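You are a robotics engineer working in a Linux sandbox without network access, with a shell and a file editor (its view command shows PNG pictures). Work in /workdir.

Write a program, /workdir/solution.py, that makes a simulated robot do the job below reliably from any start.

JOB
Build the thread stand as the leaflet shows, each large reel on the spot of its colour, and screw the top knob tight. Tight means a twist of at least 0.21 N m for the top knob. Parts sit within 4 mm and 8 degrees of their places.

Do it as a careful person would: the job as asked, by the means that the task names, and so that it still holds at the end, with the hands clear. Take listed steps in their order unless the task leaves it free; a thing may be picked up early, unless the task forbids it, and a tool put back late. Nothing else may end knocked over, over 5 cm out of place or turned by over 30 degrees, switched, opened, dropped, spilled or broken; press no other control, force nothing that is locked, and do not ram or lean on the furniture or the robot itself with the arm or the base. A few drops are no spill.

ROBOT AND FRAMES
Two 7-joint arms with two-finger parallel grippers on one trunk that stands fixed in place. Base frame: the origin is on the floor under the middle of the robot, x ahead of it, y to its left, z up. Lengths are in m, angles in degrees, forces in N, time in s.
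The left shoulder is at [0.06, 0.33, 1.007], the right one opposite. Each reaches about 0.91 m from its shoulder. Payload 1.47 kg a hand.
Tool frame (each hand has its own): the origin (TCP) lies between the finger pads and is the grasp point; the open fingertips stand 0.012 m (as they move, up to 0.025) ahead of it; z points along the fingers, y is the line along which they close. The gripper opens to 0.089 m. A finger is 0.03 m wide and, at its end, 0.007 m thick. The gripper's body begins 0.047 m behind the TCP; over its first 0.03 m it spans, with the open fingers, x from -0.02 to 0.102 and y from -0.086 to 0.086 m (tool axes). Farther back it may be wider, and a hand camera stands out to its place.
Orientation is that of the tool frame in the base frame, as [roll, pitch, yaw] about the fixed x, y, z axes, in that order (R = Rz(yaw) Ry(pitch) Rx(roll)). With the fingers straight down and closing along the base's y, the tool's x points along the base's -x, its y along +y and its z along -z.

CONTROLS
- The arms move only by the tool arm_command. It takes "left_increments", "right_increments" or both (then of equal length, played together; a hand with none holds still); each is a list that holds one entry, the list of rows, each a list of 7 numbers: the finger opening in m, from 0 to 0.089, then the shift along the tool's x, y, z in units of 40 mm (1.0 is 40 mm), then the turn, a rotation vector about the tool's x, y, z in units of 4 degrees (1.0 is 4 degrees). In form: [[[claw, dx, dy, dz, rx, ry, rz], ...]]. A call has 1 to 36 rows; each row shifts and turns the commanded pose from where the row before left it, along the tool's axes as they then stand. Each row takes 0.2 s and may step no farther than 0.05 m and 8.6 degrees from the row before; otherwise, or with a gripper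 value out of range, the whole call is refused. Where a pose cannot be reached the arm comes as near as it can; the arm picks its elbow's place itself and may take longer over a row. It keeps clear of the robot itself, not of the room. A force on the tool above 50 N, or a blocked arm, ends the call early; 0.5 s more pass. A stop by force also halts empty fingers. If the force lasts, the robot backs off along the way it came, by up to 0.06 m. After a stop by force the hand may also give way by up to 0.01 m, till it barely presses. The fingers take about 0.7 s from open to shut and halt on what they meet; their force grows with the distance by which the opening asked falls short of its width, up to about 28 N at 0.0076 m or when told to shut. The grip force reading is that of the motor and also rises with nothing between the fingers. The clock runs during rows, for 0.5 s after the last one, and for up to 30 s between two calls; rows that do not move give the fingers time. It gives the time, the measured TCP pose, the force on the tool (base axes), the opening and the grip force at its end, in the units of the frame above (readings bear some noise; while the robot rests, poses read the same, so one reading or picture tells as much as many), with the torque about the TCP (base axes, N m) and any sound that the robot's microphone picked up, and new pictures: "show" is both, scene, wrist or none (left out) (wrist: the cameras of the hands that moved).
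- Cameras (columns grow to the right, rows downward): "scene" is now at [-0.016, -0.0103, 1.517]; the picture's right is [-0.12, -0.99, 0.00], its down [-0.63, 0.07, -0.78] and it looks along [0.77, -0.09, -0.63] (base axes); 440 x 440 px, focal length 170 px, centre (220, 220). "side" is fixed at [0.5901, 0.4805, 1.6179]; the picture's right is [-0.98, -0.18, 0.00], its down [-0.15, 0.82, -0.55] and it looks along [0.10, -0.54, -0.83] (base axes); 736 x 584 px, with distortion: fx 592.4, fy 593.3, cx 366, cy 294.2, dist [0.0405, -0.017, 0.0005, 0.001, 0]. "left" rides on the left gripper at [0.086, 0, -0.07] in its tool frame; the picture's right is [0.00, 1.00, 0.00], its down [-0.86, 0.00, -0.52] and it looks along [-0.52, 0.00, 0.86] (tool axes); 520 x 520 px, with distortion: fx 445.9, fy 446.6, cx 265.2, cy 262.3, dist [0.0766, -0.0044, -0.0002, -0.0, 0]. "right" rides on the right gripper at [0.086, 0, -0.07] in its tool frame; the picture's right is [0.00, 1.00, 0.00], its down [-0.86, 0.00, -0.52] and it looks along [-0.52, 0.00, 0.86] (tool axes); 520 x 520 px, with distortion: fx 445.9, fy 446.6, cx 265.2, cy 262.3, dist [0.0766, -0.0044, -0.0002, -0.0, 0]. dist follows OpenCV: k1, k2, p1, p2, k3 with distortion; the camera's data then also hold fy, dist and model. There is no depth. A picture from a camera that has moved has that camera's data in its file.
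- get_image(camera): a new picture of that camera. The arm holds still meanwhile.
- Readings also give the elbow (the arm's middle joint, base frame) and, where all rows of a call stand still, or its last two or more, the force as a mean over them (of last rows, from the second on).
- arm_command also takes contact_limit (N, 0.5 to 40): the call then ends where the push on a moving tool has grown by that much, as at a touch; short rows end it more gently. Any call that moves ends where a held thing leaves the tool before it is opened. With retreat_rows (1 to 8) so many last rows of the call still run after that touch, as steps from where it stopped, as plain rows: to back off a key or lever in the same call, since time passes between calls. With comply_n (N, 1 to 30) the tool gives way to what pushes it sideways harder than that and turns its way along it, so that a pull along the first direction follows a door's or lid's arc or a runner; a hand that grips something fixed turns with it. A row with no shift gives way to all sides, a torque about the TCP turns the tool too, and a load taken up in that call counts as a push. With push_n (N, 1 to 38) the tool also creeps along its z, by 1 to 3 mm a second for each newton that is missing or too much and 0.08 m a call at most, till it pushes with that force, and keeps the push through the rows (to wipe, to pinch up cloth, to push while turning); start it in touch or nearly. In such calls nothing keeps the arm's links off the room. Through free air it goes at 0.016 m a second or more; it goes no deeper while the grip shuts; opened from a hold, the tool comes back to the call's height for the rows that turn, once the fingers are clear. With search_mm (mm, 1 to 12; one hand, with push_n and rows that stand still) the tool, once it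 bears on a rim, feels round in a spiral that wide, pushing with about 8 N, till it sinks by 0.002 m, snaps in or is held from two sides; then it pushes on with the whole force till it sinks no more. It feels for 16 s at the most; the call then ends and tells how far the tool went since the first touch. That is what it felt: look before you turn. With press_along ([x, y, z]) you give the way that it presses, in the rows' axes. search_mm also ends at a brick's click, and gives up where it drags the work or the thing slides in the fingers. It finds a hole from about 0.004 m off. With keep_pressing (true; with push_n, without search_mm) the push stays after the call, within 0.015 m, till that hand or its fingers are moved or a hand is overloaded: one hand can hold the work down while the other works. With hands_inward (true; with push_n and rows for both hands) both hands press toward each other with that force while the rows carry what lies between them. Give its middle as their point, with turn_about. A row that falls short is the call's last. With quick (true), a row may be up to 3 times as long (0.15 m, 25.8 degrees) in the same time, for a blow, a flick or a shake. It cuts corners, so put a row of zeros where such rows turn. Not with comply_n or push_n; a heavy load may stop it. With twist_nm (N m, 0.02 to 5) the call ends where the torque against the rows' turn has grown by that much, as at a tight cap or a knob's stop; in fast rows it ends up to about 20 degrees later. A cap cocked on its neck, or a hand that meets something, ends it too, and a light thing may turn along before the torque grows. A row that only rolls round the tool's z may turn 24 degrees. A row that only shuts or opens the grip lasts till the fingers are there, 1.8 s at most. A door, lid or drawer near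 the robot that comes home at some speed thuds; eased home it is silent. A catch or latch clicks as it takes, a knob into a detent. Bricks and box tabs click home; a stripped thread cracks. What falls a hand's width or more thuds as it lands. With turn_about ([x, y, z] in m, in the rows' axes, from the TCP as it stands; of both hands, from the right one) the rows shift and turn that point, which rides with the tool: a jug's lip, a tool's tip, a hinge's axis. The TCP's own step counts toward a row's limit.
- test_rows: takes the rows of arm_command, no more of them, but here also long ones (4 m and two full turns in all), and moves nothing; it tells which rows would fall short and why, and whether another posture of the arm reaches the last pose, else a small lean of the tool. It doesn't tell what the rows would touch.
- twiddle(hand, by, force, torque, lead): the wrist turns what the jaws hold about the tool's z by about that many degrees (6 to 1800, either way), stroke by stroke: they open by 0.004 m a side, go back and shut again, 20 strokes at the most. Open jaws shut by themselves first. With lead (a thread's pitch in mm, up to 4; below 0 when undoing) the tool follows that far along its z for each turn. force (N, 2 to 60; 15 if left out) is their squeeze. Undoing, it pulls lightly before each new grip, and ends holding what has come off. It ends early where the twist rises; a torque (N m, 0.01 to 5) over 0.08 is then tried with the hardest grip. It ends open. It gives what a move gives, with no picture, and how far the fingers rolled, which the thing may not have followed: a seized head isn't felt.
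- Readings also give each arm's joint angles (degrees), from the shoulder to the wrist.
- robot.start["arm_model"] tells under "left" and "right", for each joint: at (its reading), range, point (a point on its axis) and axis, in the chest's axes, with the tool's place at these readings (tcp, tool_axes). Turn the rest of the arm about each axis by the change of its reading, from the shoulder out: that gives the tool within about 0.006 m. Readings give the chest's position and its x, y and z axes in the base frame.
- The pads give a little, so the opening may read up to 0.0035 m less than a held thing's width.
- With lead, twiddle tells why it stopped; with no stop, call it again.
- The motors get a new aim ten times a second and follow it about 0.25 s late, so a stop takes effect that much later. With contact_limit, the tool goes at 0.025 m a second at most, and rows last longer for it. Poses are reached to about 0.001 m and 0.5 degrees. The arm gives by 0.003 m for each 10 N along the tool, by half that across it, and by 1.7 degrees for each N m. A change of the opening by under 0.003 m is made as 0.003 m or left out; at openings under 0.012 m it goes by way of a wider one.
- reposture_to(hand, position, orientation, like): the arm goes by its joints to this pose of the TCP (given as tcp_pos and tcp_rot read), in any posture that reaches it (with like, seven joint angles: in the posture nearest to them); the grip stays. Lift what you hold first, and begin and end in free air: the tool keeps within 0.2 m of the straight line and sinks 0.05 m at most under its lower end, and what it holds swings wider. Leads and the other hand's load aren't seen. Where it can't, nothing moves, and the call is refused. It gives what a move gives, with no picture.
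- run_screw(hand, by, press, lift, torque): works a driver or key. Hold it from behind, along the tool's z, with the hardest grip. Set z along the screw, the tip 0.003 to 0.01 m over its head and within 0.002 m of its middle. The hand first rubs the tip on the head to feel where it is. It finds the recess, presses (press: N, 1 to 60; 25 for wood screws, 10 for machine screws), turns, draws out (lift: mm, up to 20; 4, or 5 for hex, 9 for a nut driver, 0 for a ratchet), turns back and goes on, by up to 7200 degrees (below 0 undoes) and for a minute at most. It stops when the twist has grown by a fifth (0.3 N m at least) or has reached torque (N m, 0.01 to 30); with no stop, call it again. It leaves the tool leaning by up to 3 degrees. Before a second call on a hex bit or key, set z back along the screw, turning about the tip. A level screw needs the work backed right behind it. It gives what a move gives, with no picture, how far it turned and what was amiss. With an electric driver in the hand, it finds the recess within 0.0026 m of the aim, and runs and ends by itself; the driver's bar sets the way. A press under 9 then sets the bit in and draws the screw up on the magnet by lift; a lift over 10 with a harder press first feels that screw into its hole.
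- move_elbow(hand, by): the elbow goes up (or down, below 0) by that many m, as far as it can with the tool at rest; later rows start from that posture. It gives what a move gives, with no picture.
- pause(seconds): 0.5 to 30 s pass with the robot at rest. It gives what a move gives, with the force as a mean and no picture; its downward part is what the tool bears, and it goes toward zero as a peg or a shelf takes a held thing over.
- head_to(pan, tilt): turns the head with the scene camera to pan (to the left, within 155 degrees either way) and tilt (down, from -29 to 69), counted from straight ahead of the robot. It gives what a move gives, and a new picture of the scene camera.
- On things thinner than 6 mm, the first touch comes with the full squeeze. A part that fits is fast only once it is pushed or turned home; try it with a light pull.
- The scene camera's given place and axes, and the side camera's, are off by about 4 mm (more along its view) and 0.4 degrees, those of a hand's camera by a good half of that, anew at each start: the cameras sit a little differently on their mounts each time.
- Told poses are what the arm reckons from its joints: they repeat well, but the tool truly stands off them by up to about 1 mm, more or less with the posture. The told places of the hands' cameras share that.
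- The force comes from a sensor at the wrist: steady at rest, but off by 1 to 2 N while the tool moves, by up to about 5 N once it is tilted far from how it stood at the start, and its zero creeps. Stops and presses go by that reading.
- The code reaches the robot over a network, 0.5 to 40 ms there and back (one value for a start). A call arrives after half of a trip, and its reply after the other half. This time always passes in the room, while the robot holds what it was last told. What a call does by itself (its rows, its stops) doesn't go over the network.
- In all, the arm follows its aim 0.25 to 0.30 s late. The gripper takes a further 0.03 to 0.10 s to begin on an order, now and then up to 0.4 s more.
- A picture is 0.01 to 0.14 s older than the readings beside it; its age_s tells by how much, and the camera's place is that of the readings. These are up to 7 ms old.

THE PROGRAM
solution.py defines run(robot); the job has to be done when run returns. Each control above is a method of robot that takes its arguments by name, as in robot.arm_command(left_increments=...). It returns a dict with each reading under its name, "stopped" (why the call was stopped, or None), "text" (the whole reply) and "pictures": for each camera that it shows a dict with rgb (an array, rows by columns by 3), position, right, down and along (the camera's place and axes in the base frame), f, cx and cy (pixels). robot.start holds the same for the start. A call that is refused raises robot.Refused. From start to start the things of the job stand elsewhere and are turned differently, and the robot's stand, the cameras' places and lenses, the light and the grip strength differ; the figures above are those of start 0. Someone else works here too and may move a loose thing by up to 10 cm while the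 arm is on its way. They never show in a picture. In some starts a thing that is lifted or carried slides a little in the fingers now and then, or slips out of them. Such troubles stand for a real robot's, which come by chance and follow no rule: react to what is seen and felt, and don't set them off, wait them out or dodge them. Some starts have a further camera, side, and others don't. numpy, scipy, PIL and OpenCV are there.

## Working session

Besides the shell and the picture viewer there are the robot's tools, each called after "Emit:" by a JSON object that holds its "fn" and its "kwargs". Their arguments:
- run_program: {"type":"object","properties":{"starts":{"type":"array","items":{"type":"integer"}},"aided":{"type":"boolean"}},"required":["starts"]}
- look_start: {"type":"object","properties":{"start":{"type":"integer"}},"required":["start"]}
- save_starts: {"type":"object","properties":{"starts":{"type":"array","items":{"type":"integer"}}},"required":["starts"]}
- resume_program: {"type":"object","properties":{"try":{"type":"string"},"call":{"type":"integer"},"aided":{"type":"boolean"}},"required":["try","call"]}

Start 0 reads:
t: 0.0
left_tcp_pos: [0.4349, 0.1587, 1.0578]
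left_tcp_rot: [180.0, 0.0, -180.0]
left_ft_force: [0.0, 0.0, 0.0]
left_ft_torque: [0.0, 0.0, 0.0]
left_finger_gap: 0.0888
left_grip_force: 0.1
left_joint angles: [40.0, -13.5, -13.7, 115.8, -3.2, 77.4, -152.5]
left_elbow: [0.054, 0.352, 1.3042]
right_tcp_pos: [0.3762, -0.1092, 1.1011]
right_tcp_rot: [180.0, 0.0, 180.0]
right_ft_force: [0.0, 0.0, 0.0]
right_ft_torque: [0.0, 0.0, 0.0]
right_finger_gap: 0.0888
right_grip_force: 0.1
right_joint angles: [51.0, -18.2, -13.2, 112.8, -4.1, 84.9, -141.1]
right_elbow: [0.042, -0.3711, 1.3008]
chest position: [-0.0002, 0.0001, 1.0072]
chest axes: [[1.0, 0.0, 0.0], [0.0, 1.0, 0.0], [0.0, 0.0, 1.0]]
head pan, tilt: [-6.8, 39.0]
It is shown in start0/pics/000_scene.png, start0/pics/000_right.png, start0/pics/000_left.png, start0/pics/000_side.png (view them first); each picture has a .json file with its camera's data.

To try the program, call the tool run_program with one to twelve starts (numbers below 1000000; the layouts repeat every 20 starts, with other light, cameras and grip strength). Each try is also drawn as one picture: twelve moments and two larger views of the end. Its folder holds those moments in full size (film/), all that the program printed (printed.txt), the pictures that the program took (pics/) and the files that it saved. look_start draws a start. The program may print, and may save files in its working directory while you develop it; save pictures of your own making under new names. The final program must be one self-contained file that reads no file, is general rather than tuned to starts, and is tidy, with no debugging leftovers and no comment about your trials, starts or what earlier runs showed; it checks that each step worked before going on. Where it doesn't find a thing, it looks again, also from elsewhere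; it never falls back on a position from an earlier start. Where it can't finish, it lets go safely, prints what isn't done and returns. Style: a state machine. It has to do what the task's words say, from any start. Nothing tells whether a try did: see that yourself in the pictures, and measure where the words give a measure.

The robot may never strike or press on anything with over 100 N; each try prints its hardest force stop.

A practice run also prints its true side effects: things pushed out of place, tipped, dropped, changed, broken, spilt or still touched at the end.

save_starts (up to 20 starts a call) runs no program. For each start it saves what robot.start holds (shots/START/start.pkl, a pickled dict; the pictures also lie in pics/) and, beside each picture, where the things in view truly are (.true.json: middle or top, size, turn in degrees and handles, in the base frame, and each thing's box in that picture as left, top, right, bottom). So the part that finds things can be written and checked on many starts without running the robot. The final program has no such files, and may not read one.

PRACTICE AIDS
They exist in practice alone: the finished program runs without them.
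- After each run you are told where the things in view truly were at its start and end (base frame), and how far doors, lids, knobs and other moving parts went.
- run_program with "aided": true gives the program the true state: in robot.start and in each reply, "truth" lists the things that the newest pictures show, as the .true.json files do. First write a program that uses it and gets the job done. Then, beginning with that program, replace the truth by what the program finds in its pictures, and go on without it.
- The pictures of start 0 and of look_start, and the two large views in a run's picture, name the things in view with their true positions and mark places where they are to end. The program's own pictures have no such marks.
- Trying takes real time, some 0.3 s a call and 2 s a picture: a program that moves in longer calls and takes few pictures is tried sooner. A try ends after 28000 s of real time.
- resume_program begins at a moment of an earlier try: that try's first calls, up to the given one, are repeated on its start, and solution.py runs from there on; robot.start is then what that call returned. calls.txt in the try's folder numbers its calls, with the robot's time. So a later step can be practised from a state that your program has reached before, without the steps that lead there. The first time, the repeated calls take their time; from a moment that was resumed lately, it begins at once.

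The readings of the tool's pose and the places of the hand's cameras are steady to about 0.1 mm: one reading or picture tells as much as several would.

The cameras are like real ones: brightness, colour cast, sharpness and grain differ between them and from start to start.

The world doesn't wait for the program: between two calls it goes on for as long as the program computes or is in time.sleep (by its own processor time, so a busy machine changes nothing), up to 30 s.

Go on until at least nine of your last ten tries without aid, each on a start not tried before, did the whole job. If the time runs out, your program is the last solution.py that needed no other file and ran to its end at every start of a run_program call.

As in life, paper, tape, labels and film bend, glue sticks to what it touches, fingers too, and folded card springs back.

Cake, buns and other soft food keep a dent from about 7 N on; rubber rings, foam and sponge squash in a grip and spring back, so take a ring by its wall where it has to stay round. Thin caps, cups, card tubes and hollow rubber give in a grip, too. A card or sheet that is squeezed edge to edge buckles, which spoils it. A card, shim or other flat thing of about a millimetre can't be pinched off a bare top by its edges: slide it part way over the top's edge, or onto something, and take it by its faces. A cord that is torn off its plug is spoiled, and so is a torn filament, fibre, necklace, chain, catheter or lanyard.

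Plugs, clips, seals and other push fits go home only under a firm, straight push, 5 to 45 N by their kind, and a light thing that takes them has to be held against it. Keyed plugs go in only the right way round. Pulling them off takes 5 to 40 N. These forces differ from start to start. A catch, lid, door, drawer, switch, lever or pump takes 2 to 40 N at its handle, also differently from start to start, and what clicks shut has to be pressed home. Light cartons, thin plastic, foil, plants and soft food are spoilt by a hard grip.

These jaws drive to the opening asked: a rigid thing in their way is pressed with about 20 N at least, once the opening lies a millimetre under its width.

```bash
cd /workdir; ls -laR . | head -50; nproc; free -g; python3 -c "import cv2, scipy, numpy; print(cv2.__version__, scipy.__version__, numpy.__version__)"
```

```text
.:
total 16
drwxr-xr-x  4 agent agent 4096 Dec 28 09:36 .
drwxr-xr-x 22 root  root  4096 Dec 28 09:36 ..
drwxr-xr-x  2 agent agent 4096 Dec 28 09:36 pics
drwxr-xr-x  3 agent agent 4096 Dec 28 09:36 start0

./pics:
total 8
drwxr-xr-x 2 agent agent 4096 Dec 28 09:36 .
drwxr-xr-x 4 agent agent 4096 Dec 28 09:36 ..

./start0:
total 12
drwxr-xr-x 3 agent agent 4096 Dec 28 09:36 .
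drwxr-xr-x 4 agent agent 4096 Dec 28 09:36 ..
drwxr-xr-x 2 agent agent 4096 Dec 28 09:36 pics

./start0/pics:
total 1564
drwxr-xr-x 2 agent agent   4096 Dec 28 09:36 .
drwxr-xr-x 3 agent agent   4096 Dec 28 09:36 ..
-rw-r--r-- 1 agent agent    274 Jan  1  1970 000_left.json
-rw-r--r-- 1 agent agent 346754 Jan  1  1970 000_left.png
-rw-r--r-- 1 agent agent    275 Jan  1  1970 000_right.json
-rw-r--r-- 1 agent agent 297784 Jan  1  1970 000_right.png
-rw-r--r-- 1 agent agent    199 Jan  1  1970 000_scene.json
-rw-r--r-- 1 agent agent 302234 Jan  1  1970 000_scene.png
-rw-r--r-- 1 agent agent    275 Jan  1  1970 000_side.json
-rw-r--r-- 1 agent agent 623975 Jan  1  1970 000_side.png
2
               total        used        free      shared  buff/cache   available
Mem:               3           0           3           0           0           3
Swap:              0           0           0
4.12.0 1.16.1 2.3.5
```

View /workdir/start0/pics/000_scene.png

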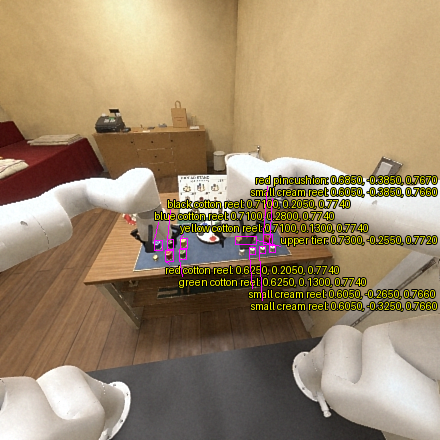

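View /workdir/start0/pics/000_side.png

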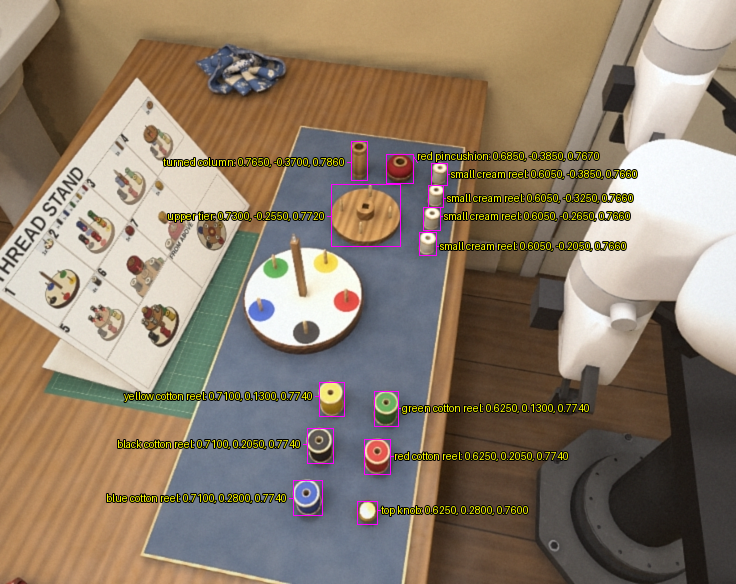

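View /workdir/start0/pics/000_left.png

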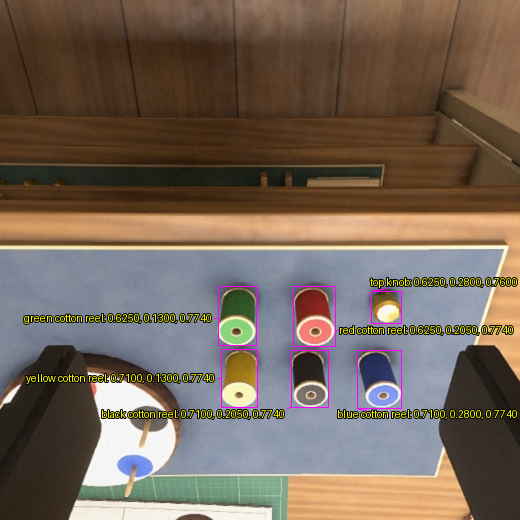

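View /workdir/start0/pics/000_right.png

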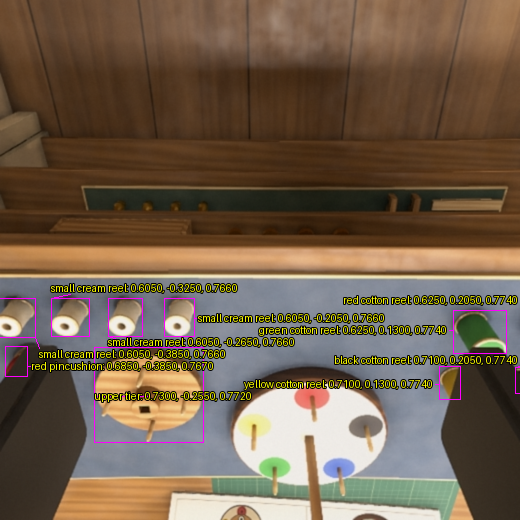

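Emit:
{"fn": "save_starts", "kwargs": {"starts": [0,1,2,3,4,5,6,7,8,9,10,11,12,13,14,15,16,17,18,19]}}

```text
shots/0: start.pkl, pics/000_scene.true.json, pics/000_right.true.json, pics/000_left.true.json, pics/000_side.true.json
shots/1: start.pkl, pics/000_scene.true.json, pics/000_right.true.json, pics/000_left.true.json, pics/000_side.true.json
shots/2: start.pkl, pics/000_scene.true.json, pics/000_right.true.json, pics/000_left.true.json, pics/000_side.true.json
shots/3: start.pkl, pics/000_scene.true.json, pics/000_right.true.json, pics/000_left.true.json, pics/000_side.true.json
shots/4: start.pkl, pics/000_scene.true.json, pics/000_right.true.json, pics/000_left.true.json, pics/000_side.true.json
shots/5: start.pkl, pics/000_scene.true.json, pics/000_right.true.json, pics/000_left.true.json, pics/000_side.true.json
shots/6: start.pkl, pics/000_scene.true.json, pics/000_right.true.json, pics/000_left.true.json, pics/000_side.true.json
shots/7: start.pkl, pics/000_scene.true.json, pics/000_right.true.json, pics/000_left.true.json, pics/000_side.true.json
shots/8: start.pkl, pics/000_scene.true.json, pics/000_right.true.json, pics/000_left.true.json, pics/000_side.true.json
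shots/9: start.pkl, pics/000_scene.true.json, pics/000_right.true.json, pics/000_left.true.json, pics/000_side.true.json
shots/10: start.pkl, pics/000_scene.true.json, pics/000_right.true.json, pics/000_left.true.json, pics/000_side.true.json
shots/11: start.pkl, pics/000_scene.true.json, pics/000_right.true.json, pics/000_left.true.json, pics/000_side.true.json
shots/12: start.pkl, pics/000_scene.true.json, pics/000_right.true.json, pics/000_left.true.json, pics/000_side.true.json
shots/13: start.pkl, pics/000_scene.true.json, pics/000_right.true.json, pics/000_left.true.json, pics/000_side.true.json
shots/14: start.pkl, pics/000_scene.true.json, pics/000_right.true.json, pics/000_left.true.json, pics/000_side.true.json
shots/15: start.pkl, pics/000_scene.true.json, pics/000_right.true.json, pics/000_left.true.json, pics/000_side.true.json
shots/16: start.pkl, pics/000_scene.true.json, pics/000_right.true.json, pics/000_left.true.json, pics/000_side.true.json
shots/17: start.pkl, pics/000_scene.true.json, pics/000_right.true.json, pics/000_left.true.json, pics/000_side.true.json
shots/18: start.pkl, pics/000_scene.true.json, pics/000_right.true.json, pics/000_left.true.json, pics/000_side.true.json
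shots/19: start.pkl, pics/000_scene.true.json, pics/000_right.true.json, pics/000_left.true.json, pics/000_side.true.json
```

```bash
cd /workdir; cat start0/pics/*.json; ls -R shots | head -40
```

```text
{"position": [0.3486, 0.1587, 1.1288], "right": [-0.0003, 1.0, -0.0004], "down": [0.8562, 0.0004, 0.5167], "along": [0.5167, -0.0002, -0.8562], "f": 445.9, "cx": 265.2, "cy": 262.3, "fy": 446.6, "dist": [0.0766, -0.0044, -0.0002, -0.0, 0], "model": "radial", "age_s": 0.033}{"position": [0.2905, -0.1092, 1.1713], "right": [0.0007, 1.0, -0.0004], "down": [0.8565, -0.0005, 0.5162], "along": [0.5162, -0.0007, -0.8565], "f": 445.9, "cx": 265.2, "cy": 262.3, "fy": 446.6, "dist": [0.0766, -0.0044, -0.0002, -0.0, 0], "model": "radial", "age_s": 0.027}{"position": [-0.016, -0.0103, 1.517], "right": [-0.1186, -0.9929, 0.0], "down": [-0.6254, 0.0747, -0.7767], "along": [0.7713, -0.0921, -0.6298], "f": 170.3, "cx": 220.0, "cy": 220.0, "age_s": 0.032}{"position": [0.5901, 0.4805, 1.6179], "right": [-0.9828, -0.1849, 0.0], "down": [-0.1541, 0.8192, -0.5524], "along": [0.1021, -0.5429, -0.8336], "f": 592.4, "cx": 366.0, "cy": 294.2, "fy": 593.3, "dist": [0.0405, -0.017, 0.0005, 0.001, 0], "model": "radial", "age_s": 0.086}shots:
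0
1
10
11
12
13
14
15
16
17
18
19
2
3
4
5
6
7
8
9

shots/0:
pics
start.pkl

shots/0/pics:
000_left.json
000_left.png
000_left.true.json
000_right.json
000_right.png
000_right.true.json
000_scene.json
000_scene.png
000_scene.true.json
000_side.json
000_side.png
000_side.true.json
```

```bash
cd /workdir; cat shots/0/pics/000_side.true.json; echo; python3 -c "
import pickle
d=pickle.load(open('shots/0/start.pkl','rb'))
for k,v in d.items():
    if k=='pictures':
        for c,p in v.items():
            print(c,{a:(b.shape if hasattr(b,'shape') and b.ndim>1 else b) for a,b in p.items()})
    else: print(k,repr(v))
"
```

```text
{"time_s": 0.0, "things": [{"name": "red cotton reel", "centre": [0.625, 0.205, 0.774], "size": [0.036, 0.036, 0.05], "yaw": -90.0, "tilt": 0, "foot_top_z": [0.749, 0.799], "box": [364, 439, 390, 474]}, {"name": "yellow cotton reel", "centre": [0.71, 0.13, 0.774], "size": [0.036, 0.036, 0.05], "yaw": -90.0, "tilt": 0, "foot_top_z": [0.749, 0.799], "box": [319, 382, 344, 416]}, {"name": "green cotton reel", "centre": [0.625, 0.13, 0.774], "size": [0.036, 0.036, 0.05], "yaw": -90.0, "tilt": 0, "foot_top_z": [0.749, 0.799], "box": [374, 391, 398, 426]}, {"name": "blue cotton reel", "centre": [0.71, 0.28, 0.774], "size": [0.036, 0.036, 0.05], "yaw": -90.0, "tilt": 0, "foot_top_z": [0.749, 0.799], "box": [293, 480, 322, 515]}, {"name": "black cotton reel", "centre": [0.71, 0.205, 0.774], "size": [0.036, 0.036, 0.05], "yaw": -90.0, "tilt": 0, "foot_top_z": [0.749, 0.799], "box": [307, 428, 333, 463]}, {"name": "turned column", "centre": [0.765, -0.37, 0.786], "size": [0.03, 0.03, 0.075], "yaw": -90.0, "tilt": 0, "foot_top_z": [0.749, 0.824], "box": [351, 141, 367, 180]}, {"name": "upper tier", "centre": [0.73, -0.255, 0.772], "size": [0.131, 0.131, 0.046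], "yaw": -90.0, "tilt": 0, "foot_top_z": [0.749, 0.795], "box": [331, 184, 400, 246]}, {"name": "small cream reel", "centre": [0.605, -0.205, 0.766], "size": [0.028, 0.028, 0.034], "yaw": -90.0, "tilt": 0, "foot_top_z": [0.749, 0.783], "box": [419, 232, 436, 255]}, {"name": "small cream reel", "centre": [0.605, -0.265, 0.766], "size": [0.028, 0.028, 0.034], "yaw": -90.0, "tilt": 0, "foot_top_z": [0.749, 0.783], "box": [423, 207, 440, 230]}, {"name": "small cream reel", "centre": [0.605, -0.325, 0.766], "size": [0.028, 0.028, 0.034], "yaw": -90.0, "tilt": 0, "foot_top_z": [0.749, 0.783], "box": [428, 185, 443, 207]}, {"name": "small cream reel", "centre": [0.605, -0.385, 0.766], "size": [0.028, 0.028, 0.034], "yaw": -90.0, "tilt": 0, "foot_top_z": [0.749, 0.783], "box": [431, 163, 447, 185]}, {"name": "red pincushion", "centre": [0.685, -0.385, 0.767], "size": [0.054, 0.054, 0.036], "yaw": -90.0, "tilt": 0, "foot_top_z": [0.749, 0.785], "box": [386, 154, 413, 183]}, {"name": "top knob", "centre": [0.625, 0.28, 0.76], "size": [0.028, 0.028, 0.022], "yaw": -90.0, "tilt": 0, "foot_top_z": [0.749, 0.771], "box": [357, 501, 377, 524]}]}
stopped None
text 't: 0.0\nleft_tcp_pos: [0.4349, 0.1587, 1.0578]\nleft_tcp_rot: [180.0, 0.0, -180.0]\nleft_ft_force: [0.0, 0.0, 0.0]\nleft_ft_torque: [0.0, 0.0, 0.0]\nleft_finger_gap: 0.0888\nleft_grip_force: 0.1\nleft_joint angles: [40.0, -13.5, -13.7, 115.8, -3.2, 77.4, -152.5]\nleft_elbow: [0.054, 0.352, 1.3042]\nright_tcp_pos: [0.3762, -0.1092, 1.1011]\nright_tcp_rot: [180.0, 0.0, 180.0]\nright_ft_force: [0.0, 0.0, 0.0]\nright_ft_torque: [0.0, 0.0, 0.0]\nright_finger_gap: 0.0888\nright_grip_force: 0.1\nright_joint angles: [51.0, -18.2, -13.2, 112.8, -4.1, 84.9, -141.1]\nright_elbow: [0.042, -0.3711, 1.3008]\nchest position: [-0.0002, 0.0001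, 1.0072]\nchest axes: [[1.0, 0.0, 0.0], [0.0, 1.0, 0.0], [0.0, 0.0, 1.0]]\nhead pan, tilt: [-6.8, 39.0]'
t 0.0
left_tcp_pos [0.4349, 0.1587, 1.0578]
left_tcp_rot [180.0, 0.0, -180.0]
left_ft_force [0.0, 0.0, 0.0]
left_ft_torque [0.0, 0.0, 0.0]
left_finger_gap 0.0888
left_grip_force 0.1
left_joint angles [40.0, -13.5, -13.7, 115.8, -3.2, 77.4, -152.5]
left_elbow [0.054, 0.352, 1.3042]
right_tcp_pos [0.3762, -0.1092, 1.1011]
right_tcp_rot [180.0, 0.0, 180.0]
right_ft_force [0.0, 0.0, 0.0]
right_ft_torque [0.0, 0.0, 0.0]
right_finger_gap 0.0888
right_grip_force 0.1
right_joint angles [51.0, -18.2, -13.2, 112.8, -4.1, 84.9, -141.1]
right_elbow [0.042, -0.3711, 1.3008]
chest position [-0.0002, 0.0001, 1.0072]
chest axes [[1.0, 0.0, 0.0], [0.0, 1.0, 0.0], [0.0, 0.0, 1.0]]
head pan, tilt [-6.8, 39.0]
scene {'position': array([-0.016 , -0.0103,  1.517 ]), 'right': array([-0.1186, -0.9929,  0.    ]), 'down': array([-0.6254,  0.0747, -0.7767]), 'along': array([ 0.7713, -0.0921, -0.6298]), 'f': 170.3, 'cx': 220.0, 'cy': 220.0, 'age_s': 0.032, 'rgb': (440, 440, 3)}
right {'position': array([ 0.2905, -0.1092,  1.1713]), 'right': array([ 7.e-04,  1.e+00, -4.e-04]), 'down': array([ 8.565e-01, -5.000e-04,  5.162e-01]), 'along': array([ 5.162e-01, -7.000e-04, -8.565e-01]), 'f': 445.9, 'cx': 265.2, 'cy': 262.3, 'fy': 446.6, 'dist': array([ 0.0766, -0.0044, -0.0002, -0.    ,  0.    ]), 'model': 'radial', 'age_s': 0.027, 'rgb': (520, 520, 3)}
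left {'position': array([0.3486, 0.1587, 1.1288]), 'right': array([-3.e-04,  1.e+00, -4.e-04]), 'down': array([8.562e-01, 4.000e-04, 5.167e-01]), 'along': array([ 5.167e-01, -2.000e-04, -8.562e-01]), 'f': 445.9, 'cx': 265.2, 'cy': 262.3, 'fy': 446.6, 'dist': array([ 0.0766, -0.0044, -0.0002, -0.    ,  0.    ]), 'model': 'radial', 'age_s': 0.033, 'rgb': (520, 520, 3)}
side {'position': array([0.5901, 0.4805, 1.6179]), 'right': array([-0.9828, -0.1849,  0.    ]), 'down': array([-0.1541,  0.8192, -0.5524]), 'along': array([ 0.1021, -0.5429, -0.8336]), 'f': 592.4, 'cx': 366.0, 'cy': 294.2, 'fy': 593.3, 'dist': array([ 0.0405, -0.017 ,  0.0005,  0.001 ,  0.    ]), 'model': 'radial', 'age_s': 0.086, 'rgb': (584, 736, 3)}
arm_model {'left': {'at': [40.02, -13.51, -13.66, 115.75, -3.25, 77.39, -152.55], 'range': [[-175.0, 175.0], [-116.0, 118.0], [-175.0, 175.0], [-3.0, 181.0], [-175.0, 175.0], [-95.0, 178.0], [-175.0, 175.0]], 'point': [[0.06, 0.33, 0.0], [0.06, 0.33, 0.0], [0.0076, 0.374, 0.2849], [0.0536, 0.3516, 0.2968], [0.3672, 0.1937, 0.2977], [0.3672, 0.1937, 0.2977], [0.4347, 0.1587, 0.2007]], 'axis': [[0.0, 0.0, -1.0], [0.643, 0.7659, 0.0], [0.1789, -0.1502, -0.9723], [0.449, 0.8918, -0.0552], [-0.8662, 0.4496, 0.218], [0.4607, 0.8876, 0.0001], [-0.0003, 0.0, 1.0]], 'slides': [False, False, False, False, False, False, False], 'tcp': [0.4348, 0.1587, 0.0509], 'tool_axes': [[-1.0, -0.0004, -0.0003], [-0.0004, 1.0, 0.0], [0.0003, 0.0, -1.0]]}, 'right': {'at': [51.05, -18.18, -13.22, 112.84, -4.09, 84.89, -141.15], 'range': [[-175.0, 175.0], [-116.0, 118.0], [-175.0, 175.0], [-3.0, 181.0], [-175.0, 175.0], [-95.0, 178.0], [-175.0, 175.0]], 'point': [[0.06, -0.33, 0.0], [0.06, -0.33, 0.0], [0.0025, -0.4011, 0.2784], [0.0424, -0.3709, 0.2943], [0.317, -0.157, 0.3409], [0.317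, -0.157, 0.3409], [0.3762, -0.1093, 0.2439]], 'axis': [[0.0, 0.0, 1.0], [-0.7777, 0.6287, 0.0], [-0.1962, -0.2427, 0.9501], [-0.6204, 0.781, 0.0714], [0.7759, 0.6245, -0.0889], [-0.627, 0.779, 0.0004], [-0.0001, 0.0004, -1.0]], 'slides': [False, False, False, False, False, False, False], 'tcp': [0.3762, -0.1093, 0.0941], 'tool_axes': [[-1.0, 0.0004, 0.0001], [0.0004, 1.0, 0.0004], [-0.0001, 0.0004, -1.0]]}}
```

```bash
cd /workdir; python3 -c "
import json,glob
for s in range(20):
    T={}
    for f in glob.glob(f'shots/{s}/pics/*.true.json'):
        d=json.load(open(f))
        print(s,type(d)) if False else None
        L=d if isinstance(d,list) else d.get('things',d)
        for t in L:
            T[(t['name'],tuple(t.get('middle',t.get('top'))))]=t
    print('start',s)
    for k,t in sorted(T.items()):
        print('   ',{a:b for a,b in t.items() if a!='box'})
" | head -150
```

```text
Traceback (most recent call last):
  File "<string>", line 10, in <module>
    T[(t['name'],tuple(t.get('middle',t.get('top'))))]=t
                 ~~~~~^^^^^^^^^^^^^^^^^^^^^^^^^^^^^^
TypeError: 'NoneType' object is not iterable
```

```bash
cd /workdir; python3 -c "
import json,glob,pickle
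for s in range(20):
    T={}
    for f in glob.glob(f'shots/{s}/pics/*.true.json'):
        d=json.load(open(f))
        for t in d['things']:
            T[(t['name'],tuple(t['centre']))]=t
    d=pickle.load(open(f'shots/{s}/start.pkl','rb'))
    print('start',s,d['left_tcp_pos'],d['left_tcp_rot'],d['right_tcp_pos'],d['right_tcp_rot'],d['chest position'],d['head pan, tilt'])
    for k,t in sorted(T.items()):
        print('   ',t['name'],t['centre'],t['size'],t['yaw'],[ (a,b) for a,b in t.items() if a not in ('box','name','centre','size','yaw','tilt','foot_top_z')])
" | head -130
```

```text
start 0 [0.4349, 0.1587, 1.0578] [180.0, 0.0, -180.0] [0.3762, -0.1092, 1.1011] [180.0, 0.0, 180.0] [-0.0002, 0.0001, 1.0072] [-6.8, 39.0]
    black cotton reel [0.71, 0.205, 0.774] [0.036, 0.036, 0.05] -90.0 []
    blue cotton reel [0.71, 0.28, 0.774] [0.036, 0.036, 0.05] -90.0 []
    green cotton reel [0.625, 0.13, 0.774] [0.036, 0.036, 0.05] -90.0 []
    red cotton reel [0.625, 0.205, 0.774] [0.036, 0.036, 0.05] -90.0 []
    red pincushion [0.685, -0.385, 0.767] [0.054, 0.054, 0.036] -90.0 []
    small cream reel [0.605, -0.385, 0.766] [0.028, 0.028, 0.034] -90.0 []
    small cream reel [0.605, -0.325, 0.766] [0.028, 0.028, 0.034] -90.0 []
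    small cream reel [0.605, -0.265, 0.766] [0.028, 0.028, 0.034] -90.0 []
    small cream reel [0.605, -0.205, 0.766] [0.028, 0.028, 0.034] -90.0 []
    top knob [0.625, 0.28, 0.76] [0.028, 0.028, 0.022] -90.0 []
    turned column [0.765, -0.37, 0.786] [0.03, 0.03, 0.075] -90.0 []
    upper tier [0.73, -0.255, 0.772] [0.131, 0.131, 0.046] -90.0 []
    yellow cotton reel [0.71, 0.13, 0.774] [0.036, 0.036, 0.05] -90.0 []
start 1 [0.344, 0.6124, 1.0088] [180.0, 0.0, -180.0] [0.4348, -0.1587, 1.0305] [180.0, 0.0, -180.0] [-0.0001, -0.0001, 1.007] [-9.2, 39.3]
    black cotton reel [0.71, 0.205, 0.774] [0.036, 0.036, 0.05] -90.0 []
    blue cotton reel [0.71, 0.28, 0.774] [0.036, 0.036, 0.05] -90.0 []
    blue felt board [0.74, -0.05, 0.744] [0.88, 0.36, 0.009] -90.0 []
    green cotton reel [0.625, 0.13, 0.774] [0.036, 0.036, 0.05] -90.0 []
    red cotton reel [0.625, 0.205, 0.774] [0.036, 0.036, 0.05] -90.0 []
    red pincushion [0.685, -0.385, 0.767] [0.054, 0.054, 0.036] -90.0 []
    small cream reel [0.605, -0.385, 0.766] [0.028, 0.028, 0.034] -90.0 []
    small cream reel [0.605, -0.325, 0.766] [0.028, 0.028, 0.034] -90.0 []
    small cream reel [0.605, -0.265, 0.766] [0.028, 0.028, 0.034] -90.0 []
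    small cream reel [0.605, -0.205, 0.766] [0.028, 0.028, 0.034] -90.0 []
    top knob [0.625, 0.28, 0.76] [0.028, 0.028, 0.022] -90.0 []
    turned column [0.765, -0.37, 0.786] [0.03, 0.03, 0.075] -90.0 []
    upper tier [0.73, -0.255, 0.772] [0.131, 0.131, 0.046] -90.0 []
    yellow cotton reel [0.71, 0.13, 0.774] [0.036, 0.036, 0.05] -90.0 []
start 2 [0.4608, 0.2699, 1.0139] [-180.0, 0.0, 180.0] [0.3619, -0.5936, 1.0507] [-180.0, 0.1, 179.9] [-0.0001, 0.0001, 1.0068] [-4.8, 46.7]
    black cotton reel [0.71, 0.205, 0.774] [0.036, 0.036, 0.05] -90.0 []
    blue cotton reel [0.71, 0.28, 0.774] [0.036, 0.036, 0.05] -90.0 []
    green cotton reel [0.625, 0.13, 0.774] [0.036, 0.036, 0.05] -90.0 []
    red cotton reel [0.625, 0.205, 0.774] [0.036, 0.036, 0.05] -90.0 []
    red pincushion [0.685, -0.385, 0.767] [0.054, 0.054, 0.036] -90.0 []
    small cream reel [0.605, -0.385, 0.766] [0.028, 0.028, 0.034] -90.0 []
    small cream reel [0.605, -0.325, 0.766] [0.028, 0.028, 0.034] -90.0 []
    small cream reel [0.605, -0.265, 0.766] [0.028, 0.028, 0.034] -90.0 []
    small cream reel [0.605, -0.205, 0.766] [0.028, 0.028, 0.034] -90.0 []
    top knob [0.625, 0.28, 0.76] [0.028, 0.028, 0.022] -90.0 []
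    turned column [0.765, -0.37, 0.786] [0.03, 0.03, 0.075] -90.0 []
    upper tier [0.73, -0.255, 0.772] [0.131, 0.131, 0.046] -90.0 []
    yellow cotton reel [0.71, 0.13, 0.774] [0.036, 0.036, 0.05] -90.0 []
start 3 [0.4319, 0.1658, 1.0635] [-180.0, 0.0, -180.0] [0.4392, -0.147, 1.068] [179.9, 0.1, 179.9] [-0.0, -0.0001, 1.007] [-8.3, 34.5]
    black cotton reel [0.71, 0.205, 0.774] [0.036, 0.036, 0.05] -90.0 []
    blue cotton reel [0.71, 0.28, 0.774] [0.036, 0.036, 0.05] -90.0 []
    green cotton reel [0.625, 0.13, 0.774] [0.036, 0.036, 0.05] -90.0 []
    red cotton reel [0.625, 0.205, 0.774] [0.036, 0.036, 0.05] -90.0 []
    red pincushion [0.685, -0.385, 0.767] [0.054, 0.054, 0.036] -90.0 []
    small cream reel [0.605, -0.385, 0.766] [0.028, 0.028, 0.034] -90.0 []
    small cream reel [0.605, -0.325, 0.766] [0.028, 0.028, 0.034] -90.0 []
    small cream reel [0.605, -0.265, 0.766] [0.028, 0.028, 0.034] -90.0 []
    small cream reel [0.605, -0.205, 0.766] [0.028, 0.028, 0.034] -90.0 []
    top knob [0.625, 0.28, 0.76] [0.028, 0.028, 0.022] -90.0 []
    turned column [0.765, -0.37, 0.786] [0.03, 0.03, 0.075] -90.0 []
    upper tier [0.73, -0.255, 0.772] [0.131, 0.131, 0.046] -90.0 []
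    yellow cotton reel [0.71, 0.13, 0.774] [0.036, 0.036, 0.05] -90.0 []
start 4 [0.4638, 0.2097, 1.037] [-180.0, 0.1, 179.7] [0.362, -0.5925, 1.0896] [-180.0, 0.0, -179.9] [0.0001, 0.0, 1.0071] [-4.3, 37.2]
    black cotton reel [0.71, 0.205, 0.774] [0.036, 0.036, 0.05] -90.0 []
    blue cotton reel [0.71, 0.28, 0.774] [0.036, 0.036, 0.05] -90.0 []
    green cotton reel [0.625, 0.13, 0.774] [0.036, 0.036, 0.05] -90.0 []
    red cotton reel [0.625, 0.205, 0.774] [0.036, 0.036, 0.05] -90.0 []
    red pincushion [0.685, -0.385, 0.767] [0.054, 0.054, 0.036] -90.0 []
    small cream reel [0.605, -0.385, 0.766] [0.028, 0.028, 0.034] -90.0 []
    small cream reel [0.605, -0.325, 0.766] [0.028, 0.028, 0.034] -90.0 []
    small cream reel [0.605, -0.265, 0.766] [0.028, 0.028, 0.034] -90.0 []
    small cream reel [0.605, -0.205, 0.766] [0.028, 0.028, 0.034] -90.0 []
    top knob [0.625, 0.28, 0.76] [0.028, 0.028, 0.022] -90.0 []
    turned column [0.765, -0.37, 0.786] [0.03, 0.03, 0.075] -90.0 []
    upper tier [0.73, -0.255, 0.772] [0.131, 0.131, 0.046] -90.0 []
    yellow cotton reel [0.71, 0.13, 0.774] [0.036, 0.036, 0.05] -90.0 []
start 5 [0.4473, 0.2218, 1.0869] [-180.0, 0.0, 180.0] [0.3616, -0.5934, 1.0957] [180.0, 0.0, 179.9] [-0.0, 0.0, 1.0069] [-7.6, 37.4]
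    black cotton reel [0.71, 0.205, 0.774] [0.036, 0.036, 0.05] -90.0 []
    blue cotton reel [0.71, 0.28, 0.774] [0.036, 0.036, 0.05] -90.0 []
    green cotton reel [0.625, 0.13, 0.774] [0.036, 0.036, 0.05] -90.0 []
    red cotton reel [0.625, 0.205, 0.774] [0.036, 0.036, 0.05] -90.0 []
    red pincushion [0.685, -0.385, 0.767] [0.054, 0.054, 0.036] -90.0 []
    small cream reel [0.605, -0.385, 0.766] [0.028, 0.028, 0.034] -90.0 []
    small cream reel [0.605, -0.325, 0.766] [0.028, 0.028, 0.034] -90.0 []
    small cream reel [0.605, -0.265, 0.766] [0.028, 0.028, 0.034] -90.0 []
    small cream reel [0.605, -0.205, 0.766] [0.028, 0.028, 0.034] -90.0 []
    top knob [0.625, 0.28, 0.76] [0.028, 0.028, 0.022] -90.0 []
    turned column [0.765, -0.37, 0.786] [0.03, 0.03, 0.075] -90.0 []
    upper tier [0.73, -0.255, 0.772] [0.131, 0.131, 0.046] -90.0 []
    yellow cotton reel [0.71, 0.13, 0.774] [0.036, 0.036, 0.05] -90.0 []
start 6 [0.4307, 0.1696, 1.0417] [179.8, 0.0, 179.9] [0.4445, -0.1272, 1.0279] [-180.0, 0.0, -180.0] [0.0001, -0.0001, 1.0069] [-5.2, 34.3]
    black cotton reel [0.71, 0.205, 0.774] [0.036, 0.036, 0.05] -90.0 []
    blue cotton reel [0.71, 0.28, 0.774] [0.036, 0.036, 0.05] -90.0 []
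    blue felt board [0.74, -0.05, 0.744] [0.88, 0.36, 0.009] -90.0 []
    green cotton reel [0.625, 0.13, 0.774] [0.036, 0.036, 0.05] -90.0 []
    red cotton reel [0.625, 0.205, 0.774] [0.036, 0.036, 0.05] -90.0 []
    red pincushion [0.685, -0.385, 0.767] [0.054, 0.054, 0.036] -90.0 []
    small cream reel [0.605, -0.385, 0.766] [0.028, 0.028, 0.034] -90.0 []
    small cream reel [0.605, -0.325, 0.766] [0.028, 0.028, 0.034] -90.0 []
    small cream reel [0.605, -0.265, 0.766] [0.028, 0.028, 0.034] -90.0 []
    small cream reel [0.605, -0.205, 0.766] [0.028, 0.028, 0.034] -90.0 []
    thread stand base [0.8, -0.05, 0.842] [0.208, 0.208, 0.186] -90.0 []
    top knob [0.625, 0.28, 0.76] [0.028, 0.028, 0.022] -90.0 []
    turned column [0.765, -0.37, 0.786] [0.03, 0.03, 0.075] -90.0 []
    upper tier [0.73, -0.255, 0.772] [0.131, 0.131, 0.046] -90.0 []
    yellow cotton reel [0.71, 0.13, 0.774] [0.036, 0.036, 0.05] -90.0 []
start 7 [0.4305, 0.1701, 1.0703] [179.9, -0.1, -180.0] [0.4316, -0.1673, 0.9945] [180.0, 0.0, -180.0] [0.0, 0.0, 1.007] [0.0, 39.0]
    black cotton reel [0.71, 0.205, 0.774] [0.036, 0.036, 0.05] -90.0 []
    blue cotton reel [0.71, 0.28, 0.774] [0.036, 0.036, 0.05] -90.0 []
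    blue felt board [0.74, -0.05, 0.744] [0.88, 0.36, 0.009] -90.0 []
    green cotton reel [0.625, 0.13, 0.774] [0.036, 0.036, 0.05] -90.0 []
    red cotton reel [0.625, 0.205, 0.774] [0.036, 0.036, 0.05] -90.0 []
    red pincushion [0.685, -0.385, 0.767] [0.054, 0.054, 0.036] -90.0 []
    small cream reel [0.605, -0.385, 0.766] [0.028, 0.028, 0.034] -90.0 []
    small cream reel [0.605, -0.325, 0.766] [0.028, 0.028, 0.034] -90.0 []
    small cream reel [0.605, -0.265, 0.766] [0.028, 0.028, 0.034] -90.0 []
    small cream reel [0.605, -0.205, 0.766] [0.028, 0.028, 0.034] -90.0 []
    top knob [0.625, 0.28, 0.76] [0.028, 0.028, 0.022] -90.0 []
    turned column [0.765, -0.37, 0.786] [0.03, 0.03, 0.075] -90.0 []
    upper tier [0.73, -0.255, 0.772] [0.131, 0.131, 0.046] -90.0 []
    yellow cotton reel [0.71, 0.13, 0.774] [0.036, 0.036, 0.05] -90.0 []
start 8 [0.4206, 0.193, 1.0553] [-180.0, 0.0, -180.0] [0.3618, -0.5932, 1.0468] [180.0, 0.0, -180.0] [-0.0, -0.0001, 1.0071] [3.1, 48.7]
    black cotton reel [0.71, 0.205, 0.774] [0.036, 0.036, 0.05] -90.0 []
    blue cotton reel [0.71, 0.28, 0.774] [0.036, 0.036, 0.05] -90.0 []
    green cotton reel [0.625, 0.13, 0.774] [0.036, 0.036, 0.05] -90.0 []
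    red cotton reel [0.625, 0.205, 0.774] [0.036, 0.036, 0.05] -90.0 []
    red pincushion [0.685, -0.385, 0.767] [0.054, 0.054, 0.036] -90.0 []
    small cream reel [0.605, -0.385, 0.766] [0.028, 0.028, 0.034] -90.0 []
    small cream reel [0.605, -0.325, 0.766] [0.028, 0.028, 0.034] -90.0 []
    small cream reel [0.605, -0.265, 0.766] [0.028, 0.028, 0.034] -90.0 []
    small cream reel [0.605, -0.205, 0.766] [0.028, 0.028, 0.034] -90.0 []
    top knob [0.625, 0.28, 0.76] [0.028, 0.028, 0.022] -90.0 []
    turned column [0.765, -0.37, 0.786] [0.03, 0.03, 0.075] -90.0 []
    upper tier [0.73, -0.255, 0.772] [0.131, 0.131, 0.046] -90.0 []
    yellow cotton reel [0.71, 0.13, 0.774] [0.036, 0.036, 0.05] -90.0 []Exception ignored on flushing sys.stdout:
BrokenPipeError: [Errno 32] Broken pipe
```

```bash
cd /workdir; mkdir -p work; python3 -c "
from PIL import Image
for cam,n in (('side',0),):
  for part in range(2):
    W=Image.new('RGB',(552*4,438*3))
    for i in range(10):
        s=part*10+i
        im=Image.open(f'shots/{s}/pics/000_{cam}.png').convert('RGB'); 
        im=im.resize((552,438))
        W.paste(im,((i%4)*552,(i//4)*438))
    W.save(f'work/{cam}_{part}.png')
"
```

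```text
(no output)
```

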